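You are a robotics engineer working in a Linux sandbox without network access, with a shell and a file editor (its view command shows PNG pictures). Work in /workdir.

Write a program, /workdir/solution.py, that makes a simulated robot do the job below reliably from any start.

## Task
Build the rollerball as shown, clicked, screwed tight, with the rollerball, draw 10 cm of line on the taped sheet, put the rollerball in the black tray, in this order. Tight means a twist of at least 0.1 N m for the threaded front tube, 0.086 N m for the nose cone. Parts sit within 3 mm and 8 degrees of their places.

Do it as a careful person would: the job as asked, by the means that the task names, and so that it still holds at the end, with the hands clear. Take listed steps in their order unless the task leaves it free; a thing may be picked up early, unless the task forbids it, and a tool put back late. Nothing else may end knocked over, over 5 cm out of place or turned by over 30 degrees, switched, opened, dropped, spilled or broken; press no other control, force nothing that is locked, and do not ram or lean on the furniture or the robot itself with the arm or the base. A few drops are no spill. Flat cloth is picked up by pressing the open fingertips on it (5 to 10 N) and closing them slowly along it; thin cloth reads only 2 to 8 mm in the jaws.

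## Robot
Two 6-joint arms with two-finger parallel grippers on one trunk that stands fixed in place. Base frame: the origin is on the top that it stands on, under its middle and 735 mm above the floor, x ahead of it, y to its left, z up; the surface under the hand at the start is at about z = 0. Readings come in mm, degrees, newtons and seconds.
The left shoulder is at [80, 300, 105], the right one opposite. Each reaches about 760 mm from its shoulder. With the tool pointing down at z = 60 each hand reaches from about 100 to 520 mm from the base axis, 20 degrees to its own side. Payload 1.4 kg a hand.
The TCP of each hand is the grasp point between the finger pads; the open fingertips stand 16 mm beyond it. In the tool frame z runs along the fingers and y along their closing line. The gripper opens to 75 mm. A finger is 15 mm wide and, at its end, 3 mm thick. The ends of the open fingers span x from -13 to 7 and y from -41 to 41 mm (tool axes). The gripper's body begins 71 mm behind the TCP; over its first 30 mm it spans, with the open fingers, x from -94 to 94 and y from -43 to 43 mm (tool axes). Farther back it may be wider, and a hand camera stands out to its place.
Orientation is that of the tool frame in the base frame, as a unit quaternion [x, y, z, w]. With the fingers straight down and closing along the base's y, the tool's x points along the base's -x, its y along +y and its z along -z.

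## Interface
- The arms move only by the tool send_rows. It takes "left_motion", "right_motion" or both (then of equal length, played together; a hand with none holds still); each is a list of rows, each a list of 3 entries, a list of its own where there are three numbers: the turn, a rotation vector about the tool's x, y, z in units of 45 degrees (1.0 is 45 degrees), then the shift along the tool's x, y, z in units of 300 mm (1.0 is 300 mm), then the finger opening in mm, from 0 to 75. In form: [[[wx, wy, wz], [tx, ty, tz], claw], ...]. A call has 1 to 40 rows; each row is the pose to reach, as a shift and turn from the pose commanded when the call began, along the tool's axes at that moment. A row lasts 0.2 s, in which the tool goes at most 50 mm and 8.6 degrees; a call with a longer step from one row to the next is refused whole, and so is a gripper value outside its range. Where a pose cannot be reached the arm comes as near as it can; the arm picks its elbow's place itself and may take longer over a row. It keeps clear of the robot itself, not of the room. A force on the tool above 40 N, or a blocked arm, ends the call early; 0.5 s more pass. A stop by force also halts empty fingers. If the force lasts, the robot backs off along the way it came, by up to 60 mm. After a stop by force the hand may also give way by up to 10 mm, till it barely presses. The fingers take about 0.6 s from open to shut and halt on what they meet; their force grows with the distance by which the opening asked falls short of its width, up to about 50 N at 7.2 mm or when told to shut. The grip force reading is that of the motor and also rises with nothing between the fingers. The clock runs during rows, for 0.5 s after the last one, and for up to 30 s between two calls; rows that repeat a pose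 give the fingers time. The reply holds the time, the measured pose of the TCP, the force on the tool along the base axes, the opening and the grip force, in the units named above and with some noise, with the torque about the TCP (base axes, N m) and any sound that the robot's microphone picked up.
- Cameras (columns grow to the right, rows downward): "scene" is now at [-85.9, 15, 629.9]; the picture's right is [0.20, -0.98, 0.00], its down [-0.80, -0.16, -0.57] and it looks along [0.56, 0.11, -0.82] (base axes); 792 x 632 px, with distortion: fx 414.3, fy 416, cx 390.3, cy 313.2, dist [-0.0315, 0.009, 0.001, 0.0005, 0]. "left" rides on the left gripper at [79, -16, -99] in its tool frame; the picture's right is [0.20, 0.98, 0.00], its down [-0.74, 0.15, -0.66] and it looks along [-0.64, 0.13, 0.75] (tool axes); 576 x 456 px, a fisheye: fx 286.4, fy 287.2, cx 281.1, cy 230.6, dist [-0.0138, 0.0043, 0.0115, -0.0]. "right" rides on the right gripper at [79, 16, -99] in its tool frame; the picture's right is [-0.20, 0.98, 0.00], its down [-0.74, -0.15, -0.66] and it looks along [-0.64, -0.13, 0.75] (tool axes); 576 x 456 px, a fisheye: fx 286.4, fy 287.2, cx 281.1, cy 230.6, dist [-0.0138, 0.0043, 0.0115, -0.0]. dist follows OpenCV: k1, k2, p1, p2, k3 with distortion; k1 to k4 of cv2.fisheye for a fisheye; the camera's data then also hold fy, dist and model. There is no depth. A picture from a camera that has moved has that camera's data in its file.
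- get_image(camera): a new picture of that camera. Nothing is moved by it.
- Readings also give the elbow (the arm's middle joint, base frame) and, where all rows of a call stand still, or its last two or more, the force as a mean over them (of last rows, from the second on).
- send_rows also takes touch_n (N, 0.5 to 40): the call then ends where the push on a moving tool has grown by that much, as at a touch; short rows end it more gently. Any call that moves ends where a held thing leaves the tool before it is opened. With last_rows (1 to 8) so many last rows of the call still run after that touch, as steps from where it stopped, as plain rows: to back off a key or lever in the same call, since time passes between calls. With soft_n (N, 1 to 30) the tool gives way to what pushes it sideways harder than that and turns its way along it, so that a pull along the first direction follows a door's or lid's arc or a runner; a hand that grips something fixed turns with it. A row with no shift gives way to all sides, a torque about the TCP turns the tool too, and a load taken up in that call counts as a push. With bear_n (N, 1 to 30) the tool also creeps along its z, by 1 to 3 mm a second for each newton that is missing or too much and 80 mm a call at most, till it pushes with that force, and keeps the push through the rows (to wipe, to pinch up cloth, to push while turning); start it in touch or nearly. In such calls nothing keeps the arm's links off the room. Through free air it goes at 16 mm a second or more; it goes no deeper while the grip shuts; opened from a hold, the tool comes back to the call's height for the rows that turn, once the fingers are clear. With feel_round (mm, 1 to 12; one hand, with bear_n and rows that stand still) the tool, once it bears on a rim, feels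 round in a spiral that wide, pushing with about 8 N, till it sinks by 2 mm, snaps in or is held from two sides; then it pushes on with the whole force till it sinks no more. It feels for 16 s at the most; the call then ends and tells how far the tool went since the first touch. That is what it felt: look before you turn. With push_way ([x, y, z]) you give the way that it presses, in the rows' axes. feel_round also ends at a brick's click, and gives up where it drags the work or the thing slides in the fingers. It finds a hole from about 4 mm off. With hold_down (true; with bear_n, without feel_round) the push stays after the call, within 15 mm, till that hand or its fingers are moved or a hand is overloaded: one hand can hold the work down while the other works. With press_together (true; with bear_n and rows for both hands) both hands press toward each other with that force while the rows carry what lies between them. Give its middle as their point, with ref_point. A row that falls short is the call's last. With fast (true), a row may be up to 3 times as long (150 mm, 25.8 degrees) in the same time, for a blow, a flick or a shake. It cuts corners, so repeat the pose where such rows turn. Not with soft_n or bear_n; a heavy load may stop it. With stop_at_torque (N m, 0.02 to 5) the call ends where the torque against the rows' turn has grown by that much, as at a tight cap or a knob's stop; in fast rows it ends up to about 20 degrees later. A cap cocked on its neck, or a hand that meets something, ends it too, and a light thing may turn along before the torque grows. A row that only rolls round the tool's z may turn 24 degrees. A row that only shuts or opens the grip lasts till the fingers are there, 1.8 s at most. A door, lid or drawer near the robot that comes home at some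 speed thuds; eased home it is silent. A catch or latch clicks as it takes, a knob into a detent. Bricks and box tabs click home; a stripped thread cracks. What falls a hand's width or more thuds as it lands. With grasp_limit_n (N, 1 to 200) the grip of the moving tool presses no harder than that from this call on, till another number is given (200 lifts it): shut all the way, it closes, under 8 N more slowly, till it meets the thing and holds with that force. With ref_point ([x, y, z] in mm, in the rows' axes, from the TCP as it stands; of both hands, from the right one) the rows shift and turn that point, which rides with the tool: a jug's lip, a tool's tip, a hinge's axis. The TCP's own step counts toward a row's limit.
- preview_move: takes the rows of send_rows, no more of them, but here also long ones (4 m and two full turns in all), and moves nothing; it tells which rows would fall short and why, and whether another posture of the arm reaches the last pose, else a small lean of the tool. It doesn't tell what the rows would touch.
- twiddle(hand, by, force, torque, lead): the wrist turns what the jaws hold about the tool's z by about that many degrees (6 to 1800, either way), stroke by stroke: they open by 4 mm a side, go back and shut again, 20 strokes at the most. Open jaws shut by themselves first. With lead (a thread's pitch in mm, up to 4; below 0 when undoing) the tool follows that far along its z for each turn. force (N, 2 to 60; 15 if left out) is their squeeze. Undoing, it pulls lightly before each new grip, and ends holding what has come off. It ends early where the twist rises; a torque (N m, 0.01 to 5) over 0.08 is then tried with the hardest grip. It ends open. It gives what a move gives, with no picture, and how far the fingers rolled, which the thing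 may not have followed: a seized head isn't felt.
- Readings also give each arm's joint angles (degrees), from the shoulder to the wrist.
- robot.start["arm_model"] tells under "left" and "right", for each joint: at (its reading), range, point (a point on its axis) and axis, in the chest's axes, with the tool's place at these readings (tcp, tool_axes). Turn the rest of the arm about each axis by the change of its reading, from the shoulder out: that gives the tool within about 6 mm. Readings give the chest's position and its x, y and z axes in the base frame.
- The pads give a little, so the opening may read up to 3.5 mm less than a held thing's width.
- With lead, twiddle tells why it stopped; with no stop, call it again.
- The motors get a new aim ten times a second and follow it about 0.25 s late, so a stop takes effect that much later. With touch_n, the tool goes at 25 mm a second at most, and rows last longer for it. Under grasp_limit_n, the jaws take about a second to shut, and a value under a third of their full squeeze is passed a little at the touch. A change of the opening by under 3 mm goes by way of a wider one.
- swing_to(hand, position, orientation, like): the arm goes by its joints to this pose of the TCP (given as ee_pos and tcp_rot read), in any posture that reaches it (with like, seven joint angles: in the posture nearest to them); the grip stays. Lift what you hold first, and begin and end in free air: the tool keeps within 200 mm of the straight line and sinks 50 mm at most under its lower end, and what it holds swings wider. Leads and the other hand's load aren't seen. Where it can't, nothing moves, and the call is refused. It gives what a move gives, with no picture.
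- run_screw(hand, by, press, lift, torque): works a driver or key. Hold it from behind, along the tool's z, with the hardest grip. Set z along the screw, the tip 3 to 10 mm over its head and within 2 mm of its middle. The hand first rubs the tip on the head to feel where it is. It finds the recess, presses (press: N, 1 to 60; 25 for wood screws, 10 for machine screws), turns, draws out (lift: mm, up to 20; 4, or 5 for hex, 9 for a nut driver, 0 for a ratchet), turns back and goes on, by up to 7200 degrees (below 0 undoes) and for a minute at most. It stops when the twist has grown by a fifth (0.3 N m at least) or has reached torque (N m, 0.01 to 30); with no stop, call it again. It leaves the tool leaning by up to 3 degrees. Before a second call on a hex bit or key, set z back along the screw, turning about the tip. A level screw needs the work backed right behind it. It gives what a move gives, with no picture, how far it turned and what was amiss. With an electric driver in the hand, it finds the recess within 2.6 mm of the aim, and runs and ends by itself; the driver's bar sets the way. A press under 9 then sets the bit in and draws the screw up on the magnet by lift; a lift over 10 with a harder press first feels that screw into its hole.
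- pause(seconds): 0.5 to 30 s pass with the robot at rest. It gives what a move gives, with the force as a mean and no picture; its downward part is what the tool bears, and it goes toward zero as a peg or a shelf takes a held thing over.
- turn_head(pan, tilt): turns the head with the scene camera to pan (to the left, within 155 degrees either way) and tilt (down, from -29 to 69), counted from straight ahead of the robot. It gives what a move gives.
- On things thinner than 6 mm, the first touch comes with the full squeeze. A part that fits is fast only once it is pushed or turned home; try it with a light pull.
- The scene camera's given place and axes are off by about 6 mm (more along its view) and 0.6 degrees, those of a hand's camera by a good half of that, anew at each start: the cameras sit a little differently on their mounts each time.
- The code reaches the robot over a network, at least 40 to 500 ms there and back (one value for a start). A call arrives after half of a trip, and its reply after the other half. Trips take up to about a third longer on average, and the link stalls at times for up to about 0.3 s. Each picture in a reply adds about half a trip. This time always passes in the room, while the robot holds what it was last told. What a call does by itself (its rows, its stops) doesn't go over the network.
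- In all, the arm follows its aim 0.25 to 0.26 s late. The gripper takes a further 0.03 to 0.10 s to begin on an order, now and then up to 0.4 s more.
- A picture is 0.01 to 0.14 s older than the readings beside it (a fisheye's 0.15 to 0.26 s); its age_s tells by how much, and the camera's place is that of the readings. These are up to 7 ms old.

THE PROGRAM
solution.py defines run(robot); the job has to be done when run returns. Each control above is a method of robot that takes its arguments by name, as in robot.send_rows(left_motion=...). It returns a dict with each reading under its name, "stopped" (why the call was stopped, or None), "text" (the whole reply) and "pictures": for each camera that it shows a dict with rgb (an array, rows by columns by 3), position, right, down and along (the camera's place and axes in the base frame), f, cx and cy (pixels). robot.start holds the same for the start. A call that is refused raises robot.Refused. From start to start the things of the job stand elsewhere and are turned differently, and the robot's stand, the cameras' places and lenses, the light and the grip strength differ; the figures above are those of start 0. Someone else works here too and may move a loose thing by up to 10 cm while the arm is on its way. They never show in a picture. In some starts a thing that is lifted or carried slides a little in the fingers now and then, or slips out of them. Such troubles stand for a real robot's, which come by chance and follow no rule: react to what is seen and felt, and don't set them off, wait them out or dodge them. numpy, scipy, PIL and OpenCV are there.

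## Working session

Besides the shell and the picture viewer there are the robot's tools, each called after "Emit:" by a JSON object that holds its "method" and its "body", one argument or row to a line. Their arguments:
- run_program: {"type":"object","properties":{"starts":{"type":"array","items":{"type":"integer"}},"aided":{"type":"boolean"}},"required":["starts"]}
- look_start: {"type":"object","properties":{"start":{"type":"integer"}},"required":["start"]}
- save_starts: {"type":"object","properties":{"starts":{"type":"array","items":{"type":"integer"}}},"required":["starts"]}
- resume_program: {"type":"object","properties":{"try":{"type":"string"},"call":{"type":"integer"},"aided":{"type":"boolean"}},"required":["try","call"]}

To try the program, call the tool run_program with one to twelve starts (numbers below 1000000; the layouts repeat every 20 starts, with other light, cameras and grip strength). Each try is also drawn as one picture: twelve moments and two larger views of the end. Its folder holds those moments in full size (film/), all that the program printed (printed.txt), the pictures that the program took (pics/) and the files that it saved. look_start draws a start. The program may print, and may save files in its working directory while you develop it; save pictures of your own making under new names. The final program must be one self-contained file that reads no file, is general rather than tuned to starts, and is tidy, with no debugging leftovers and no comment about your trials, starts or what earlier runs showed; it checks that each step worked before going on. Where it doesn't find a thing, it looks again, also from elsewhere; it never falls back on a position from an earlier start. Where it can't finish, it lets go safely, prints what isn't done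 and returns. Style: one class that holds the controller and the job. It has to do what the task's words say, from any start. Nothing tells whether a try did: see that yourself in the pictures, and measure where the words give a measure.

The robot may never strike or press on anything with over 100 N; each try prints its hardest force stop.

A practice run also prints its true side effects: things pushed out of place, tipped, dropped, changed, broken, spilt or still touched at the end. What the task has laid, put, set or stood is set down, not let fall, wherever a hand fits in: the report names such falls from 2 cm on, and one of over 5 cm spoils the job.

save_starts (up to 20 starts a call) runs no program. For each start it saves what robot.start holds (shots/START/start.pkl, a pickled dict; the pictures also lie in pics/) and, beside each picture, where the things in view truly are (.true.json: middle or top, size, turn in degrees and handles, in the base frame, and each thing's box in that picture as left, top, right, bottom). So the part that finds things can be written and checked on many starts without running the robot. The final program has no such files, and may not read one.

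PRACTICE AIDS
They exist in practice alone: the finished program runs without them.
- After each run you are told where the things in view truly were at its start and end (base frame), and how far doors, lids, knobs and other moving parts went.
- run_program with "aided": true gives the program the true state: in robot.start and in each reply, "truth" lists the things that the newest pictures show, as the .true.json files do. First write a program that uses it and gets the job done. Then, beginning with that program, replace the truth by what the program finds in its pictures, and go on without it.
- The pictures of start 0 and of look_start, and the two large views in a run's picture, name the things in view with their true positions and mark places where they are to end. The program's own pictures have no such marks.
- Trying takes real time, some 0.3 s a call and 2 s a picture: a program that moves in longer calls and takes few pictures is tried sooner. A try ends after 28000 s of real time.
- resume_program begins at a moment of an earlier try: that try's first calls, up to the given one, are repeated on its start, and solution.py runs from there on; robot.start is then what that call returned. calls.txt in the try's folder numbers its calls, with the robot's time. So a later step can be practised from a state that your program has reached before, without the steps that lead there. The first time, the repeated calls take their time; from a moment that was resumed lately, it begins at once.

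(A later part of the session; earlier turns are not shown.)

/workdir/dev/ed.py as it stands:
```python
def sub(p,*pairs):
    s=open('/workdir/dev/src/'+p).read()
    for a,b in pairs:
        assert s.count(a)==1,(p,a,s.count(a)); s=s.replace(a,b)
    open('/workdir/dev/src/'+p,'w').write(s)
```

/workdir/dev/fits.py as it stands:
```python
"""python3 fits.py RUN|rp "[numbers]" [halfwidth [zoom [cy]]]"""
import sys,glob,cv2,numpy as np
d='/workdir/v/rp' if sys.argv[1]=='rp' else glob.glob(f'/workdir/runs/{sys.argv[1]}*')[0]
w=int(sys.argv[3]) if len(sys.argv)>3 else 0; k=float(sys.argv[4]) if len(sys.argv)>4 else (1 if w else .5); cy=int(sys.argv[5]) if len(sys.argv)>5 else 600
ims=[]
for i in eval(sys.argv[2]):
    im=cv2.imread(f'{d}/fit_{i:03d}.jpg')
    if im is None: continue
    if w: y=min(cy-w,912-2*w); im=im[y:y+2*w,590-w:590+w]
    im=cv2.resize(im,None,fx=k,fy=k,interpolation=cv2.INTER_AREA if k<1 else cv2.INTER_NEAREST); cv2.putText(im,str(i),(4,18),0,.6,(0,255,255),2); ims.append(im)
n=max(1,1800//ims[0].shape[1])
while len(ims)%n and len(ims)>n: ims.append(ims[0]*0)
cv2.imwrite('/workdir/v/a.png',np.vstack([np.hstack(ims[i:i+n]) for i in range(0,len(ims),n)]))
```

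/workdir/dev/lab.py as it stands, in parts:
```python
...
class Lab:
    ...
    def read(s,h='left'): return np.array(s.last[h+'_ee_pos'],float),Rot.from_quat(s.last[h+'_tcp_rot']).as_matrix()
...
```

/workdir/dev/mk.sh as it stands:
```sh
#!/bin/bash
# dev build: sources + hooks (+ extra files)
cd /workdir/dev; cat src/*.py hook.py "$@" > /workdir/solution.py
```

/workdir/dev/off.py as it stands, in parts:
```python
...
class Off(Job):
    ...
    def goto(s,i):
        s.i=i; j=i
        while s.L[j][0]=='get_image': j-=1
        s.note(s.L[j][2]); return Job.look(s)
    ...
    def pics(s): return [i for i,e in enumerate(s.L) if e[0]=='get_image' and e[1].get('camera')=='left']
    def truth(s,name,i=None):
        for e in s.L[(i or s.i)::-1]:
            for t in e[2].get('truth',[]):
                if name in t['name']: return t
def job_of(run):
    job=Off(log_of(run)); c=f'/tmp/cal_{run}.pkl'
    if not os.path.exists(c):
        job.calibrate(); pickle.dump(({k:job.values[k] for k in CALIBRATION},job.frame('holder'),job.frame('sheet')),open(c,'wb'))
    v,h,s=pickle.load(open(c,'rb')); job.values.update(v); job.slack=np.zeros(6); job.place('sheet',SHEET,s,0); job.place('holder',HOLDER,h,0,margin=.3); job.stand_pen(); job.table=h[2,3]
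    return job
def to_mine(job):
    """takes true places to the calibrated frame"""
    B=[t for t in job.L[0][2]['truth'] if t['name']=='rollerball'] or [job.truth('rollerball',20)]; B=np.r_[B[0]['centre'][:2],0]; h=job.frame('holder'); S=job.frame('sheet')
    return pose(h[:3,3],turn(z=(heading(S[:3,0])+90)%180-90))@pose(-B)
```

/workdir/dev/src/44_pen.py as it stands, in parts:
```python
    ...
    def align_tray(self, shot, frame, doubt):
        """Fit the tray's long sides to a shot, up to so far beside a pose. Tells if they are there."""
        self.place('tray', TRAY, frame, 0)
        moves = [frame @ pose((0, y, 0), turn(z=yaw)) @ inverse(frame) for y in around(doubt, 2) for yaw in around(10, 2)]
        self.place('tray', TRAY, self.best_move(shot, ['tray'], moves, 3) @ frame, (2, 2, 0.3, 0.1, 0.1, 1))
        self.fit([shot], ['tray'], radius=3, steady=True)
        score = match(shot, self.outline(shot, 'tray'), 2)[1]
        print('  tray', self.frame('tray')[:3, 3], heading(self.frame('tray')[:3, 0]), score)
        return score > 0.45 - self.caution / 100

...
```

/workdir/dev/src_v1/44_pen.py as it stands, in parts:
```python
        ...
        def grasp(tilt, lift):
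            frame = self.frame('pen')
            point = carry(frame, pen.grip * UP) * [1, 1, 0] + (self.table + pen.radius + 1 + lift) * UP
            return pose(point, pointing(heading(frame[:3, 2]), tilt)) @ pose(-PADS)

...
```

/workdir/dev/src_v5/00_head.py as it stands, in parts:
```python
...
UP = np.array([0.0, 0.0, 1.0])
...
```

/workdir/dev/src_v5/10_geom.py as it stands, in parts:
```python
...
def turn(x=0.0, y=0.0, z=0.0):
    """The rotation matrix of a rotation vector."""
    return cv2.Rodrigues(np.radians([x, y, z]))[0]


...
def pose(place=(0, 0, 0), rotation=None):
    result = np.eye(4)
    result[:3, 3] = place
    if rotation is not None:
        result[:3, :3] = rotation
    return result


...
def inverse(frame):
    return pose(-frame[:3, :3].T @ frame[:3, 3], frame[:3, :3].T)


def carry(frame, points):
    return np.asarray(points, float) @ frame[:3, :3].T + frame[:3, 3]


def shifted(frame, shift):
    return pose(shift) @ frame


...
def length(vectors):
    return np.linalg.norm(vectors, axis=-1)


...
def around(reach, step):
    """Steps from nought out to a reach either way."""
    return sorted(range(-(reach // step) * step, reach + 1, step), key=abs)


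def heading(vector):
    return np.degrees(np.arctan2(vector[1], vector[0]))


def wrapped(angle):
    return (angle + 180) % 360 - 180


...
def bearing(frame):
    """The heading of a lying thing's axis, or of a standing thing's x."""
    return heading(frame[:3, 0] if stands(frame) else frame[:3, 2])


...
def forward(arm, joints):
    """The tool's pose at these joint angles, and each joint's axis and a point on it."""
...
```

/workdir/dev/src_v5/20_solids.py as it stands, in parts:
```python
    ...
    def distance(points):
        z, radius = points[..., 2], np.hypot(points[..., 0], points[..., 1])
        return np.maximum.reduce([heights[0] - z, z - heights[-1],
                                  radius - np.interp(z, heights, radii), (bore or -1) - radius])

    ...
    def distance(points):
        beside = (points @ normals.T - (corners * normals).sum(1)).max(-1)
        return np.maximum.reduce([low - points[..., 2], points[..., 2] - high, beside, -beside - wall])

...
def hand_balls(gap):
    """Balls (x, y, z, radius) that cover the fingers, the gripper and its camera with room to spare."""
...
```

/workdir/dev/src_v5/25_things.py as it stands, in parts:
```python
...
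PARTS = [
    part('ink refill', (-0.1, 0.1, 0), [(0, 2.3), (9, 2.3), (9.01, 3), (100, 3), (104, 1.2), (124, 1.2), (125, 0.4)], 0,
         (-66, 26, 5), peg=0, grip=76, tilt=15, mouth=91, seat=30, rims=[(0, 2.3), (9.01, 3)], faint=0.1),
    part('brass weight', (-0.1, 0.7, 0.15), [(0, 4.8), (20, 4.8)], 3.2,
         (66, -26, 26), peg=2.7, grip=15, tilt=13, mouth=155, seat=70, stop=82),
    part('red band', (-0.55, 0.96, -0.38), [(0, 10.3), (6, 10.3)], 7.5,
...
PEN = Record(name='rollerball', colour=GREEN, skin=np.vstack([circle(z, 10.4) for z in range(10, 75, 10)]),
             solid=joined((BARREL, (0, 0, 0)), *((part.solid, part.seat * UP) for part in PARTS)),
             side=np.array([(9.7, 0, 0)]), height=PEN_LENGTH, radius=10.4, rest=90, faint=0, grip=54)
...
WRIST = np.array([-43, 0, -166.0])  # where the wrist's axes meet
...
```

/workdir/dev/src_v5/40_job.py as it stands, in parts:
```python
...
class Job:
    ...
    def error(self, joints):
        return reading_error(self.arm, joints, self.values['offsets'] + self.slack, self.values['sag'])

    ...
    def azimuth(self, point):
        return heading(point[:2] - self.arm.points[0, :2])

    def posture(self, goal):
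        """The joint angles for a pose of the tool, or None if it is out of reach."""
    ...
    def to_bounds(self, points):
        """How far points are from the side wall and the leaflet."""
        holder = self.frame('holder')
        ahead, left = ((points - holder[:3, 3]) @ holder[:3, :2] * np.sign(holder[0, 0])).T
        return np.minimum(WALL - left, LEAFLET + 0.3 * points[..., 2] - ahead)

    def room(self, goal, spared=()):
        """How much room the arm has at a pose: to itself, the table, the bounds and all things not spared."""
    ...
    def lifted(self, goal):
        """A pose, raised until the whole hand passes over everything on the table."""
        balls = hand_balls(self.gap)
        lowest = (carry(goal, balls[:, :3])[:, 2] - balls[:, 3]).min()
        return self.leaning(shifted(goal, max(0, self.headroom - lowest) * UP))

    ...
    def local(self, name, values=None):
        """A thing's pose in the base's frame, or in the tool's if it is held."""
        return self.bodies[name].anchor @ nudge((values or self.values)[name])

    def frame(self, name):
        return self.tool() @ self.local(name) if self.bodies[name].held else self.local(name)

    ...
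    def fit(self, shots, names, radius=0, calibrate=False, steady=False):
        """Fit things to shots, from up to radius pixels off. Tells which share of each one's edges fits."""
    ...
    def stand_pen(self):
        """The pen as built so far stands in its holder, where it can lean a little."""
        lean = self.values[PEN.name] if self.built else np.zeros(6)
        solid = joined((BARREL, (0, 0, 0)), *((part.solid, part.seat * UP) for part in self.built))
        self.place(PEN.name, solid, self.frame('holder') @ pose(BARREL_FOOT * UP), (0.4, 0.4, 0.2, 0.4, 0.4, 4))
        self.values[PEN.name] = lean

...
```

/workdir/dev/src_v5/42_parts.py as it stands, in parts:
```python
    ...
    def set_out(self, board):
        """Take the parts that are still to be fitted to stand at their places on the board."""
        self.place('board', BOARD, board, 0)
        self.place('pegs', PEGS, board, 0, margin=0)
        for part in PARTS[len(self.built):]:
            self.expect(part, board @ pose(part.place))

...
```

```bash
cd /workdir/dev; python3 - <<'E'
from ed import sub
sub('44_pen.py',("for yaw in around(10, 2)]","for yaw in around(12, 2)]"))
E
cat > t35.py <<'E'
from off import *
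def why(job,goal,spared=()):
    joints=job.posture(goal)
    if joints is None: return 'unreach'
    tool, axes, (foot, shoulder, elbow, _, wrist, _) = forward(job.arm, joints); camera = carry(tool, job.mount[:3, 3])
    r=dict(upper=length(np.linspace(shoulder, elbow, 30) - camera).min() - 74,foot=length(foot + 40 * UP - camera) - 84,wr=length((carry(tool, WRIST) - foot)[:2]) - 112)
    balls = hand_balls(job.opening); motor = [wrist + 54 * axes[4] + side * axes[3] for side in (-17, 17)]
    points = np.vstack([carry(goal, balls[:, :3]), carry(job.error(joints), [*motor,wrist, elbow])]); radii = np.r_[balls[:, 3], 13,13,36,76]
    G={'table':points[:,2]-job.table,'bounds':job.to_bounds(points),**{n:b.solid.distance(carry(inverse(job.local(n)), points)) for n,b in job.bodies.items() if not b.held and n not in spared}}
    for n,g in G.items(): k=(g-radii).argmin(); r[n+f'.r{radii[k]:.0f}']=(g-radii)[k]
    return {k:round(float(v),1) for k,v in r.items() if v<4},joints.round(),elbow.round()
if __name__=='__main__':
  for run in sys.argv[1:]:
    job=job_of(run); P=job.pics(); M=to_mine(job); b=job.truth('board',P[11]); job.built=list(PARTS); job.stand_pen(); job.set_out(pose((*carry(M,b['centre'])[:2],job.table),turn(z=b['yaw'])))
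    job.opening=42.8; job.gap=30; t=PEN; print(run,job.frame('holder')[:3,3],heading(job.frame('holder')[:3,0]),job.values['offsets'],job.azimuth(job.frame('holder')[:3,3]))
    for yaw in range(0,360,60):
      if abs(wrapped(bearing(job.frame(t.name))+yaw-job.azimuth(job.frame('holder')[:3,3])))<130:
       for tilt in (55,45):
        w=(yaw,tilt); g=job.grasp(t,w); h=shifted(g,(t.height-t.grip+15)*UP)
        print(round(wrapped(bearing(job.frame(t.name))+yaw)),tilt,why(job,g,[t.name]),why(job,job.lifted(h),[t.name]),job.lifted(h)[2,3].round(),h[2,3].round())
E
timeout 500 python3 t35.py 036_start413 036_start507 036_start512
```

```text
036_start413 [229.23 109.38   0.82] 3.0257245209278105 [ 0.    0.93 -1.7  -1.36 -1.08 -1.11] -48.43551775015228
3 55 ({}, array([ 75., -17., 142.,  41., 144.,  71.]), array([ 45., 356., 357.])) ({'bounds.r76': -2.6}, array([ 75., -19., 110.,  74., 144.,  71.]), array([ 43., 365., 354.])) 209.0 183.0
3 45 ({}, array([ 68., -17., 138.,  44., 133.,  66.]), array([ 39., 355., 357.])) ({'bounds.r76': 3.2}, array([ 68., -18., 109.,  73., 133.,  66.]), array([ 37., 358., 356.])) 194.0 184.0
63 55 unreach unreach 209.0 183.0
63 45 unreach unreach 194.0 184.0
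-177 55 unreach unreach 209.0 183.0
-177 45 unreach unreach 194.0 184.0
-117 55 ({}, array([ 21.,  -2., 129.,  63.,  36., -99.]), array([ 71., 296., 369.])) ({}, array([  14.,  -17.,  116.,   86.,   24., -116.]), array([  4., 314., 357.])) 206.0 183.0
-117 45 ({}, array([ 27.,  -6., 128.,  60.,  46., -89.]), array([ 53., 303., 368.])) ({}, array([ 26., -11., 104.,  86.,  45., -90.]), array([ 34., 313., 365.])) 194.0 184.0
-57 55 ({'bounds.r76': -64.7}, array([ 41., -46., 161.,  12.,  78.,  -8.]), array([-68., 412., 287.])) ({'bounds.r76': -55.8}, array([ 41., -43., 128.,  43.,  78.,  -8.]), array([-61., 406., 297.])) 209.0 183.0
-57 45 ({'bounds.r76': -45.8}, array([ 44., -37., 152.,  22.,  82.,  -8.]), array([-40., 395., 316.])) ({'bounds.r76': -39.1}, array([ 44., -35., 122.,  50.,  82.,  -8.]), array([-36., 391., 320.])) 194.0 184.0
036_start507 [218.57 108.01  -0.58] -1.268050247683675 [ 0.   -0.48  0.28  0.38  0.67  1.38] -50.427547345783516
-1 55 ({'bounds.r76': 3.8}, array([ 78., -19., 142.,  37., 142.,  66.]), array([ 46., 365., 354.])) ({'bounds.r76': -2.8}, array([ 78., -21., 110.,  71., 142.,  66.]), array([ 44., 373., 351.])) 209.0 182.0
-1 45 ({}, array([ 71., -19., 138.,  41., 131.,  61.]), array([ 38., 362., 355.])) ({}, array([ 71., -20., 109.,  70., 131.,  61.]), array([ 37., 365., 354.])) 194.0 183.0
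59 55 unreach unreach 209.0 182.0
59 45 unreach unreach 194.0 183.0
-121 55 ({}, array([  23.,    0.,  126.,   65.,   35., -106.]), array([ 79., 292., 369.])) unreach 209.0 182.0
-121 45 ({}, array([ 29.,  -5., 126.,  60.,  44., -95.]), array([ 59., 301., 368.])) ({}, array([ 27., -11., 103.,  86.,  42., -97.]), array([ 34., 313., 364.])) 194.0 183.0
-61 55 ({'bounds.r76': -35.3}, array([ 41., -47., 160.,  12.,  73., -13.]), array([-70., 413., 286.])) ({'bounds.r76': -28.4}, array([ 41., -43., 126.,  43.,  73., -13.]), array([-61., 405., 298.])) 209.0 182.0
-61 45 ({'bounds.r76': -20.0}, array([ 44., -37., 150.,  21.,  77., -14.]), array([-40., 397., 315.])) ({'bounds.r76': -15.7}, array([ 44., -35., 121.,  49.,  77., -14.]), array([-35., 392., 321.])) 194.0 183.0
036_start512 [223.43 116.52   0.15] 0.7118706473636554 [ 0.   -0.59 -0.25  0.02  3.34  0.19] -48.34069872444051
1 55 ({}, array([ 76., -20., 143.,  39., 140.,  68.]), array([ 44., 367., 354.])) ({'bounds.r76': -1.8}, array([ 76., -21., 111.,  72., 140.,  67.]), array([ 42., 374., 351.])) 209.0 183.0
1 45 ({}, array([ 69., -20., 139.,  42., 128.,  62.]), array([ 35., 364., 354.])) ({}, array([ 69., -20., 110.,  71., 128.,  62.]), array([ 35., 366., 353.])) 194.0 184.0
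61 55 unreach unreach 209.0 183.0
61 45 unreach unreach 194.0 184.0
-119 55 ({'pegs.r23': -0.3}, array([  20.,    0.,  127.,   66.,   33., -106.]), array([ 79., 293., 369.])) unreach 209.0 183.0
-119 45 ({}, array([ 26.,  -5., 127.,  61.,  42., -94.]), array([ 57., 301., 368.])) ({}, array([ 25., -11., 103.,  86.,  39., -97.]), array([ 32., 313., 364.])) 194.0 184.0
-59 55 ({'bounds.r76': -25.1}, array([ 39., -48., 160.,  14.,  70., -12.]), array([-77., 409., 283.])) ({'bounds.r76': -20.8}, array([ 39., -44., 126.,  44.,  70., -12.]), array([-67., 401., 296.])) 209.0 183.0
-59 45 ({'bounds.r76': -12.2}, array([ 42., -38., 151.,  23.,  74., -13.]), array([-46., 395., 313.])) ({'bounds.r76': -10.5}, array([ 42., -36., 121.,  50.,  74., -13.]), array([-40., 390., 319.])) 194.0 184.0
```

```bash
cd /workdir/dev; ls; cat rp.py; grep -v "^  held\|valley" /workdir/runs/036_start413/out.txt | cut -c1-220 | awk 'NR<200' | grep -v "^  fit.*nose\|^  fit.* cone 0... slack" | tail -50
```

```text
003_start0.pkl
003_start5.pkl
005_start0.fit
005_start17.fit
__pycache__
base.py
c1.py
c2.py
c3.py
e1.py
e2.py
e3.py
e4.py
ed.py
eng.py
f1.py
f10.py
f2.py
f3.py
f4.py
f5.py
f6.py
f7.py
f8.py
f9.py
fingers.pkl
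fits.py
g1.py
g2.py
geo.py
h1.py
hook.py
k1.py
kin.py
lab.py
lg.py
lj.py
m1.py
mk.sh
mos.py
off.py
pnp.py
pnp2.py
r1.py
rp.py
sim.py
src
src_v1
src_v2
src_v3
src_v4
src_v5
t1.py
t10.py
t11.py
t12.py
t13.py
t13s.py
t14.py
t15.py
t16.py
t17.py
t18.py
t19.py
t2.py
t20.py
t21.py
t22.py
t23.py
t24.py
t25.py
t26.py
t27.py
t28.py
t29.py
t3.py
t30.py
t31.py
t32.py
t33.py
t34.py
t35.py
t4.py
t5.py
t6.py
t7.py
t8.py
t9.py
w1.py
w2.py
x1.py
x10.py
x11.py
x12.py
x13.py
x2.py
x3.py
x4.py
x5.py
x6.py
x7.py
x8.py
x9.py
y1.py
y2.py
y3.py
y4.py
y5.py
y6.py
y7.py
y8.py
"""replay: python3 rp.py RUN  -> runs /workdir/solution.py against the pictures of a logged run"""
import sys,glob,pickle,os,runpy
d=glob.glob(f'/workdir/runs/{sys.argv[1]}*')[0]; L=pickle.load(open(d+'/log.pkl','rb'))
class R:
    replay=1; Refused=type('Refused',(Exception,),{})
    def __init__(s): s.start=L[0][2]; s.i=1
    def get_image(s,camera):
        while L[s.i][0]!='get_image': s.i+=1
        s.i+=1; s.sync(); return L[s.i-1][2]
    def sync(s):
        j=s.i-1
        while L[j][0]=='get_image': j-=1
        import inspect
        f=inspect.currentframe()
        while f is not None:
            o=f.f_locals.get('self')
            if hasattr(o,'note'): o.note(L[j][2]); break
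            f=f.f_back
    def send_rows(s,**kw):
        if L[s.i][0]!='get_image': s.i+=1
        j=s.i-1
        while L[j][0]=='get_image': j-=1
        return L[j][2]
    pause=send_rows
os.makedirs('/workdir/v/rp',exist_ok=True); os.chdir('/workdir/v/rp'); os.system('rm -f fit_*')
runpy.run_path('/workdir/solution.py')['run'](R())
  efill [ 0.4 -0.4 -1.9] [ 0.2 -0.   0.1 -0.   0.   0. ] 4.6
  eight [ 1.1 -0.4 -1.8] [ 0.5 -0.   0.2  0.   0.2 -0. ] 8.6
   band [ 0.3  0.1 -0.2] [-0.5  0.   1.1 -0.1  2.   0. ] 19.1
   tube [-0.1 -0.2 -0.3] [-1.   0.   1.3 -0.1  0.6  0. ] 19.4
  tight 1468 [0, 0.13, 0.2, 0.2, 0.26]
  leeve [-0.1  0.5 -0.1] [ 0.   0.   0.8 -0.2  0.6  0. ] 18.3
   ring [-0.3 -0.  -0.9] [-0.2 -0.  -0.   0.   1.2 -0. ] 16.3
Trouble: the nose cone is not where it was expected.
NOTE recover nose cone c 268 fit 68 
  inspect  cone [346. 296.  24.] S -0.01 [array([0.15, 0.16, 0.92, 1.  ]), array([0.12, 0.14, 1.05, 1.  ])]
  tray [383.34  67.43   0.87] 92.30062716930958 0.6750987768173218
  votes [(array([270., 231.,   6.]), np.float64(0.83)), (array([278., 229.,  14.]), np.float64(0.67)), (array([273., 235.,  14.]), np.float64(0.53)), (array([310., 376.,  37.]), np.float64(0.18))]
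  inspect  cone [268. 233.  14.] -5 0.03 [array([0.29, 0.24, 0.68, 1.  ]), array([0.29, 0.3 , 0.8 , 1.  ])]
  inspect  cone [278. 231.   1.] S 0.01 [array([0.31, 0.25, 0.65, 1.  ]), array([0.27, 0.33, 0.69, 1.  ])]
  votes [(array([270., 231.,   6.]), np.float64(0.25)), (array([278., 229.,  14.]), np.float64(0.2)), (array([382., 369.,  27.]), np.float64(0.18)), (array([308., 380.,  37.]), np.float64(0.18))]
  fit191 c299 sheet 0.39 holder 0.81 slack [ 0.45 -0.23  0.4   0.45 -0.22 -0.07]
  inspect  cone [281. 238.   9.] -145 0.11 [array([0.33, 0.25, 0.65, 1.  ]), array([0.36, 0.25, 0.75, 1.  ])]
  inspect  cone [272. 233.  12.] -28 0.05 [array([0.29, 0.24, 0.82, 1.  ]), array([0.34, 0.31, 0.87, 1.  ])]
  inspect  cone [279. 232.   1.] S -0.02 [array([0.22, 0.25, 0.8 , 1.  ]), array([0.3 , 0.32, 0.75, 1.  ])]
NOTE  -> [279. 227.   6.] -144 ([270.0, 227.0, 7.0], 106, -47.0)
   cone [ 1.   0.9 -0.7] [-7.2  0.  -1.  -0.4 -0.9 -0. ] 16.5
  tight 1459 [0, 0.12, 0.13, 0.12, 0.16, 0.22, 0.18, 0.21, 0.3]
Trouble: the arm has no room for a step.
NOTE recover rollerball c 438 fit 206 
NOTE  -> [229. 110.  86.] S ([219.0, 109.0, 54.0], 3, -90.0)
Trouble: the arm has no room for a step.
NOTE recover rollerball c 439 fit 206 
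NOTE  -> [229. 110.  86.] S ([219.0, 109.0, 54.0], 3, -90.0)
Trouble: the arm has no room for a step.
NOTE recover rollerball c 440 fit 206 
NOTE  -> [229. 110.  86.] S ([219.0, 109.0, 54.0], 3, -90.0)
Trouble: the arm has no room for a step.
NOTE recover rollerball c 441 fit 206 
NOTE  -> [229. 110.  86.] S ([219.0, 109.0, 54.0], 3, -90.0)
Trouble: the arm has no room for a step.
Not done: drawing the line, putting the rollerball in the tray.
calls 444 pics 74 t 766.8 cpu 116 real 1851
```

```bash
cd /workdir/dev; cat > y9.py <<'E'
def MAIN(job):
    ch=job.choose
    def choose(options,plan,spared=()):
        try: return ch(options,plan,spared)
        except RuntimeError:
            print('PEN',job.values[PEN.name],job.slack,[ (o,[round(job.room(g,spared),1) for g in plan(o)]) for o in options]); raise KeyboardInterrupt
    job.choose=choose
    job.run()
E
./mk.sh y9.py; timeout 500 python3 rp.py 036_start413 2>&1 | grep "^PEN\|Error" | cut -c1-700; python3 fits.py 036_start413 "[202,203,204,205,206]" 300 1
```

```text
PEN [ -0.32   0.16  -0.01  -0.03   0.43 -18.63] [-0.28 -0.25 -0.62 -0.57  0.17 -0.28] [((0, 55), [np.float64(-59.1), np.float64(-57.6)]), ((300, 55), [np.float64(-20.4), np.float64(-16.3)]), ((60, 55), [-inf, -inf]), ((240, 55), [-inf, -inf]), ((120, 55), [-inf, -inf]), ((180, 55), [-inf, -inf])]
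    raise RuntimeError('the arm has no room for a step')
RuntimeError: the arm has no room for a step
```

View /workdir/v/a.png

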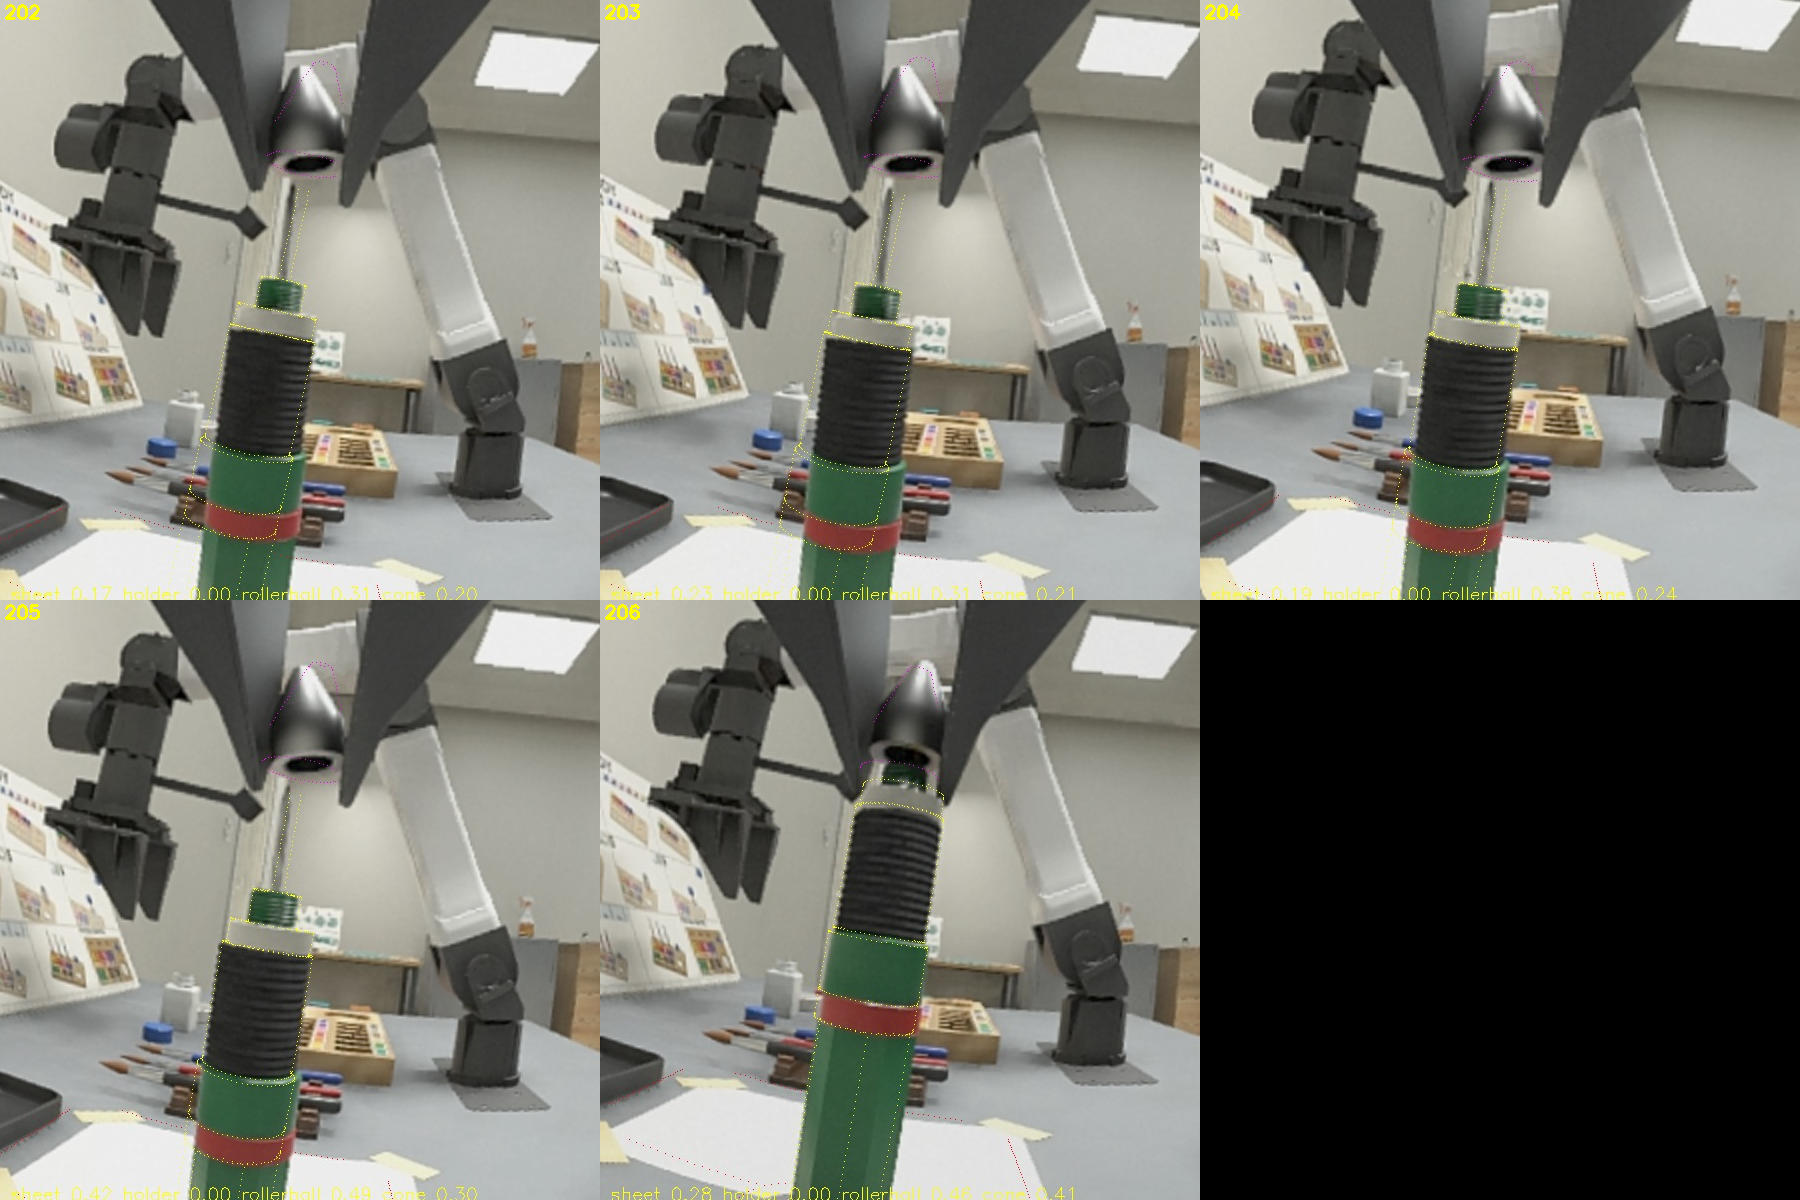

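```bash
cd /workdir/dev; cat > t36.py <<'E'
from off import *
import off
run=sys.argv[1]; job=job_of(run); P=job.pics(); job.built=PARTS[:6]; job.stand_pen()
print(job.values['offsets'],job.values['sag'],job.values['mount'])
ims=[]
for i in [p for p in P if int(sys.argv[2])<=p<=int(sys.argv[3])]:
    shot=job.goto(i); job.slack=np.zeros(6); job.values[shot.name]=job.slack; job.values[PEN.name]=np.zeros(6)
    off.__dict__['JOINT_SLACK']=1.5
    for r in (25,8):
        s=job.fit([shot],['sheet',PEN.name],radius=r)
    print(i,job.joints.round(),{k:round(v,2) for k,v in s.items()},job.slack,job.values[PEN.name])
E
timeout 500 python3 t36.py 036_start413 330 380; grep -c . /workdir/runs/033_start413/out.txt; grep "cone" /workdir/runs/033_start413/out.txt | tail -14 | cut -c1-150
```

```text
[ 0.    0.93 -1.7  -1.36 -1.08 -1.11] [-0.01  0.21  0.13] [ 2.5  -7.59  6.38  0.41  0.06  0.08]
332 [ 77.  38.  91.  66. 124. -65.] {'sheet': np.float64(0.99), 'rollerball': np.float64(0.8)} [-1.56  1.55 -2.16  1.34 -1.05 -1.38] [ 0.05  0.12 -0.   -0.03 -0.05 -1.81]
350 [ 13. -34. 133.  48.  26. -52.] {'sheet': np.float64(0.47), 'rollerball': np.float64(0.67)} [ 0.18  1.24 -1.03  0.64 -0.53 -3.98] [-0.63 -0.34 -0.05  0.55  0.87  0.14]
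352 [ 12. -34. 136.  48.  26. -54.] {'sheet': np.float64(0.46), 'rollerball': np.float64(0.61)} [ 0.02  1.11 -0.81  0.13 -0.55 -2.82] [ -0.67  -0.27  -0.06   0.09   1.36 -18.52]
358 [ 15. -35. 136.  46.  30. -50.] {'sheet': np.float64(0.32), 'rollerball': np.float64(0.69)} [-0.02  1.45 -1.07  0.26 -0.57 -3.18] [ -0.67  -0.15  -0.12   0.71   1.41 -20.12]
361 [ 18. -34. 134.  46.  33. -49.] {'sheet': np.float64(0.46), 'rollerball': np.float64(0.69)} [-0.14  1.09 -0.95  0.92 -0.95 -4.43] [ -0.66  -0.29  -0.06   0.3    0.81 -20.78]
365 [ 17. -34. 134.  46.  30. -49.] {'sheet': np.float64(0.48), 'rollerball': np.float64(0.68)} [ 0.28  1.08 -0.89  0.52 -0.77 -4.09] [ -0.58  -0.23  -0.08   0.88   0.92 -19.63]
377 [ 17. -34. 142.  37.  30. -48.] {'sheet': np.float64(0.4), 'rollerball': np.float64(0.52)} [-0.53 -2.91  1.41 -4.1   1.5   4.59] [  0.67   0.33  -0.09   0.56   1.02 -16.81]
32
Not done: fitting the red band, fitting the threaded front tube, fitting the black grip sleeve, fitting the white ring, fitting the nose cone, drawing
```

```bash
cd /workdir/dev; cat > t37.py <<'E'
from off import *
for run in sys.argv[1:]:
    job=job_of(run); B=job.truth('rollerball',20)['centre']
    print(run,job.values['offsets'][1:].round(1),job.values['sag'].round(2),job.values['mount'].round(1),(job.frame('holder')[:2,3]-B[:2]).round(),round((heading(job.frame('holder')[:3,0])+90)%180-90,1),round((heading(job.frame('sheet')[:3,0])+90)%180-90,1),flush=True)
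E
cd /workdir/runs; R=$(ls -d 036_* 033_*); cd ../dev; (timeout 570 python3 t37.py $(echo $R | tr ' ' '\n' | head -12) > /tmp/a.txt &  timeout 570 python3 t37.py $(echo $R | tr ' ' '\n' | tail -12) > /tmp/b.txt; wait); cat /tmp/a.txt /tmp/b.txt
```

```text
033_start402 [-0.7 -1.  -3.4 -0.9  0.8] [0.31 0.16 0.32] [ 3.1 -1.5  1.4 -0.2  0.   0.1] [17. -1.] -1.2 -1.1
033_start404 [-0.5 -0.6  0.4  2.8  1.3] [0.19 0.16 0.26] [-1.4 -2.   9.4 -0.  -0.1 -0. ] [2. 5.] 0.3 0.4
033_start407 [0.  0.  0.2 0.7 1.1] [0.16 0.29 0.13] [ 2.1 -3.5  1.9  0.2 -0.1  0.1] [-0. -3.] -1.3 -1.3
033_start409 [ 1.  -1.1 -0.1 -0.7 -1.7] [-0.12  0.1   0.23] [ 1.6 -2.1 -0.9 -0.2  0.1 -0. ] [5. 0.] 1.2 1.3
033_start410 [-0.1 -0.5 -0.   0.9 -2.5] [ 0.01  0.14 -0.03] [-0.6  4.   3.9 -0.5  0.   0.1] [2. 5.] 1.5 1.6
033_start411 [ 0.5 -0.1  4.9  1.2  0.6] [0.1  0.3  0.23] [-0.3  1.4 -5.9 -0.3  0.  -0.1] [-19.   0.] 0.4 0.4
033_start413 [ 0.6 -0.8 -1.4 -1.5 -1.9] [-0.09  0.06  0.25] [ 2.5 -7.6  6.4  0.4  0.1  0.1] [8. 1.] 2.4 2.4
033_start414 [ 0.2 -0.1  2.3 -0.5 -0.7] [0.18 0.22 0.28] [ 2.1 -3.2 -2.5 -0.2  0.2 -0. ] [-10.  -1.] -0.8 -0.7
033_start415 [-1.  -0.9 -3.1  1.3  0.7] [0.3  0.2  0.36] [-2.4  2.4  0.6 -0.1  0.2  0.2] [16.  3.] -0.7 -0.5
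033_start416 [-0.1 -0.7 -0.9  2.4 -0.8] [0.14 0.27 0.27] [ 2.9 -0.2  5.5  0.  -0.5  0.5] [7. 6.] 0.9 0.9
033_start417 [ 0.4 -0.7 -0.3  0.5 -1.2] [-0.06  0.19  0.29] [1.2 3.4 3.6 0.4 0.  0.4] [4. 2.] 1.0 1.0
033_start419 [ 0.6 -0.3 -0.5 -1.3 -0.6] [-0.34  0.16  0.08] [ 1.5  0.9 -2.6 -0.8 -0.   0.1] [ 4. -1.] 1.6 1.7
036_start402 [-1.1 -0.9 -3.4 -1.   0.5] [0.39 0.2  0.41] [ 3.1 -1.5  1.4 -0.2  0.   0.1] [16. -1.] -1.5 -1.4
036_start404 [-0.5 -0.7  0.4  2.8  1.4] [0.21 0.2  0.25] [-1.4 -2.   9.4 -0.  -0.1 -0. ] [2. 5.] 0.4 0.5
036_start409 [ 0.9 -1.2 -0.1 -0.6 -1.7] [-0.1   0.09  0.17] [ 1.6 -2.  -0.9 -0.2  0.1 -0. ] [5. 0.] 1.2 1.3
036_start413 [ 0.9 -1.7 -1.4 -1.1 -1.1] [-0.01  0.21  0.13] [ 2.5 -7.6  6.4  0.4  0.1  0.1] [ 9. -1.] 3.0 3.2
036_start500 [-0.4 -0.1  1.7 -1.4  1.9] [0.24 0.24 0.26] [-1.3  0.7  2.   0.3 -0.3  0.1] [-7. -5.] -0.8 -0.7
036_start501 [-1.6 -0.5 -1.5  0.4  1.3] [0.54 0.21 0.28] [ 2.9 -2.2 -6.4 -0.1  0.3  0.2] [9. 0.] -1.6 -1.5
036_start507 [-0.5  0.3  0.4  0.7  1.4] [0.26 0.23 0.24] [-0.5 -1.4 -1.2 -0.1  0.2  0.2] [-1. -2.] -1.3 -1.2
036_start510 [ 0.3 -0.5 -0.   1.1 -2. ] [-0.05  0.1  -0.09] [ 1.4 -1.6 -1.1  0.1 -0.2  0.2] [3. 5.] 2.1 2.1
036_start512 [-0.6 -0.3  0.   3.3  0.2] [0.21 0.2  0.21] [-0.8 -5.3  1.   0.1  0.3  0. ] [3. 7.] 0.7 0.7
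036_start516 [ 0.6 -1.1 -0.6  2.4 -1. ] [0.05 0.25 0.32] [-0.3  1.3 -7.3  0.1 -0.1  0.1] [8. 5.] 0.7 0.8
036_start518 [-1.  -0.6 -2.6 -0.2  1.7] [0.27 0.26 0.38] [ 4.2 -3.8 -1.8  0.   0.1  0. ] [12. -1.] -0.9 -0.9
036_start519 [ 0.  -0.8 -0.  -1.5 -0.7] [0.06 0.12 0.13] [ 0.5 -0.5 -1.9  0.3 -0.1  0.2] [ 4. -2.] 1.4 1.5
```

```bash
cd /workdir/dev; cat > t38.py <<'E'
from off import *
import off
off.__dict__['JOINT_SLACK']=np.array([.2,.2,.2,.6,.6,2])
for run in sys.argv[1:]:
    job=job_of(run); P=job.pics(); job.built=list(PARTS); job.stand_pen()
    last=max([i for i,e in enumerate(job.L) if e[0]=='send_rows' and 'stop_at_torque' in e[1]]+[0])
    for i in [p for p in P if p>last][:2]:
        shot=job.goto(i); job.slack=np.zeros(6); job.values[shot.name]=job.slack; job.values[PEN.name]=np.zeros(6)
        if job.read[2,2]<-.8: continue
        for r in (20,8): s=job.fit([shot],['sheet','holder',PEN.name],radius=r)
        print(run[4:],i,job.joints.round(),np.array(list(s.values())),job.slack.round(1),job.values[PEN.name].round(1),flush=True)
E
cd /workdir/runs; R=$(ls -d 036_* 033_*); cd ../dev; (timeout 570 python3 t38.py $(echo $R | tr ' ' '\n' | head -12) > /tmp/a.txt &  timeout 570 python3 t38.py $(echo $R | tr ' ' '\n' | tail -12) > /tmp/b.txt; wait); cat /tmp/a.txt /tmp/b.txt | sed 's/  */ /g' | awk 'NR%2'
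```

```text
start402 383 [ 52. -32. 127. 47. 131. 35.] [1. 0. 0.71] [ 0.1 0.1 0.1 -0.4 -0.4 -0.5] [-0. 0. 0. 0.2 0.1 2. ]
start407 330 [ 77. -23. 118. 63. 142. 64.] [1. 0. 0.69] [ 0.1 -0.1 -0. -0.4 -0.5 -0.2] [ 0. -0.2 0. 0.4 0.1 -0.2]
start409 373 [ 56. -33. 127. 48. 134. 42.] [1. 0. 0.75] [-0. 0.1 -0. 0.4 0.2 -0.1] [ 0.1 0.3 -0. -0.1 -0.2 0. ]
start410 343 [ 43. -44. 132. 48. 124. 32.] [1. 0. 0.72] [ 0. -0.2 -0.3 0.7 -0.1 -0.4] [ 0.3 -0. -0. -0.1 -0.2 1.2]
start411 333 [ 63. -34. 125. 50. 136. 49.] [1. 0. 0.75] [-0.1 0.2 0.3 -0.4 0.2 -0.2] [-0.3 0. 0.1 0.2 0. -0.8]
start414 335 [ 59. -35. 126. 48. 134. 43.] [1. 0. 0.7] [ 0.1 -0.1 -0.2 0.2 -0.5 -0. ] [ 0.3 0.2 -0. -0.1 -0.2 1. ]
start415 326 [ 51. -33. 127. 47. 128. 33.] [1. 0. 0.73] [ 0.1 0. -0. -0.3 -0.4 0. ] [ 0. 0.1 0. -0. -0.2 -4.4]
start416 395 [ 61. -24. 122. 48. 133. 46.] [1. 0. 0.68] [ 0.1 0.1 0. -0.2 -0.2 -0.5] [ 0.1 0.1 0. -0. 0.1 -0.8]
start417 331 [ 55. -34. 127. 47. 132. 40.] [1. 0. 0.67] [-0. -0. -0.1 0.5 0.2 0.2] [ 0.2 -0. 0. -0.4 -0.6 -2.3]
start419 343 [ 16. -29. 122. 69. 144. 68.] [0. 0. 0.67] [ 0.1 -0.2 -0.3 0.4 -0.6 -1.4] [ 0.1 0.1 -0.1 0.1 -0. -1.6]
start402 363 [ 52. -32. 127. 47. 130. 34.] [1. 0. 0.71] [ 0.1 -0. -0.1 -0.3 -0.5 -0.3] [ 0.1 0. 0. 0.1 -0. -0.4]
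start404 313 [ 40. -46. 133. 44. 117. 22.] [1. 0. 0.74] [ 0. 0.1 0.1 -0.1 -0.2 0. ] [ 0. 0. 0. -0.1 -0.3 -3.7]
start409 360 [ 56. -33. 127. 48. 133. 42.] [1. 0. 0.77] [-0. 0.1 0.1 0.3 0.3 -0.1] [ 0.1 0.1 0. -0.2 -0.3 -3.3]
start500 322 [ 59. -34. 126. 48. 136. 41.] [1. 0. 0.68] [ 0. 0.1 0.1 -0.4 -0.3 -0.4] [-0.1 0.1 0. -0. 0.1 -0.3]
start501 348 [ 53. -33. 127. 47. 129. 34.] [1. 0.13 0.73] [ 0.1 0. 0. -0.6 -0.9 -0.3] [-0. -0.2 0.1 0.5 -0.2 0.2]
start507 347 [ 78. -23. 118. 64. 142. 65.] [1. 0. 0.68] [ 0.1 0. 0.1 -0.2 -0.4 0.1] [0.1 0. 0. 0.2 0.2 2.2]
start510 344 [ 43. -45. 132. 47. 123. 31.] [1. 0. 0.69] [ 0. 0. -0.2 0.5 0.6 -0.5] [ 0.2 0.6 -0.1 -0.1 0.1 0.6]
start512 328 [ 76. -22. 118. 66. 140. 68.] [0.96 0. 0.72] [ 0.1 -0.1 -0.2 0.3 -0.4 -0.2] [ 0.2 0.1 -0. -0. 0.1 1.3]
start516 369 [ 62. -22. 120. 50. 135. 49.] [1. 0. 0.73] [ 0.1 0. 0. -0. -0.3 -0.1] [ 0.1 0.1 0. 0. -0.2 1.7]
start518 372 [ 39. -43. 132. 45. 120. 21.] [0.9 0. 0.75] [-0. 0. 0.1 -0.3 -0.3 0.2] [ 0. -0.3 0.1 0.1 -0.2 -1. ]
start519 339 [ 16. -28. 121. 70. 145. 71.] [0. 0. 0.66] [ 0.1 -0.1 -0.2 0.2 -0.7 -1.8] [ 0. 0.1 -0. 0.2 -0.3 -3.4]
```

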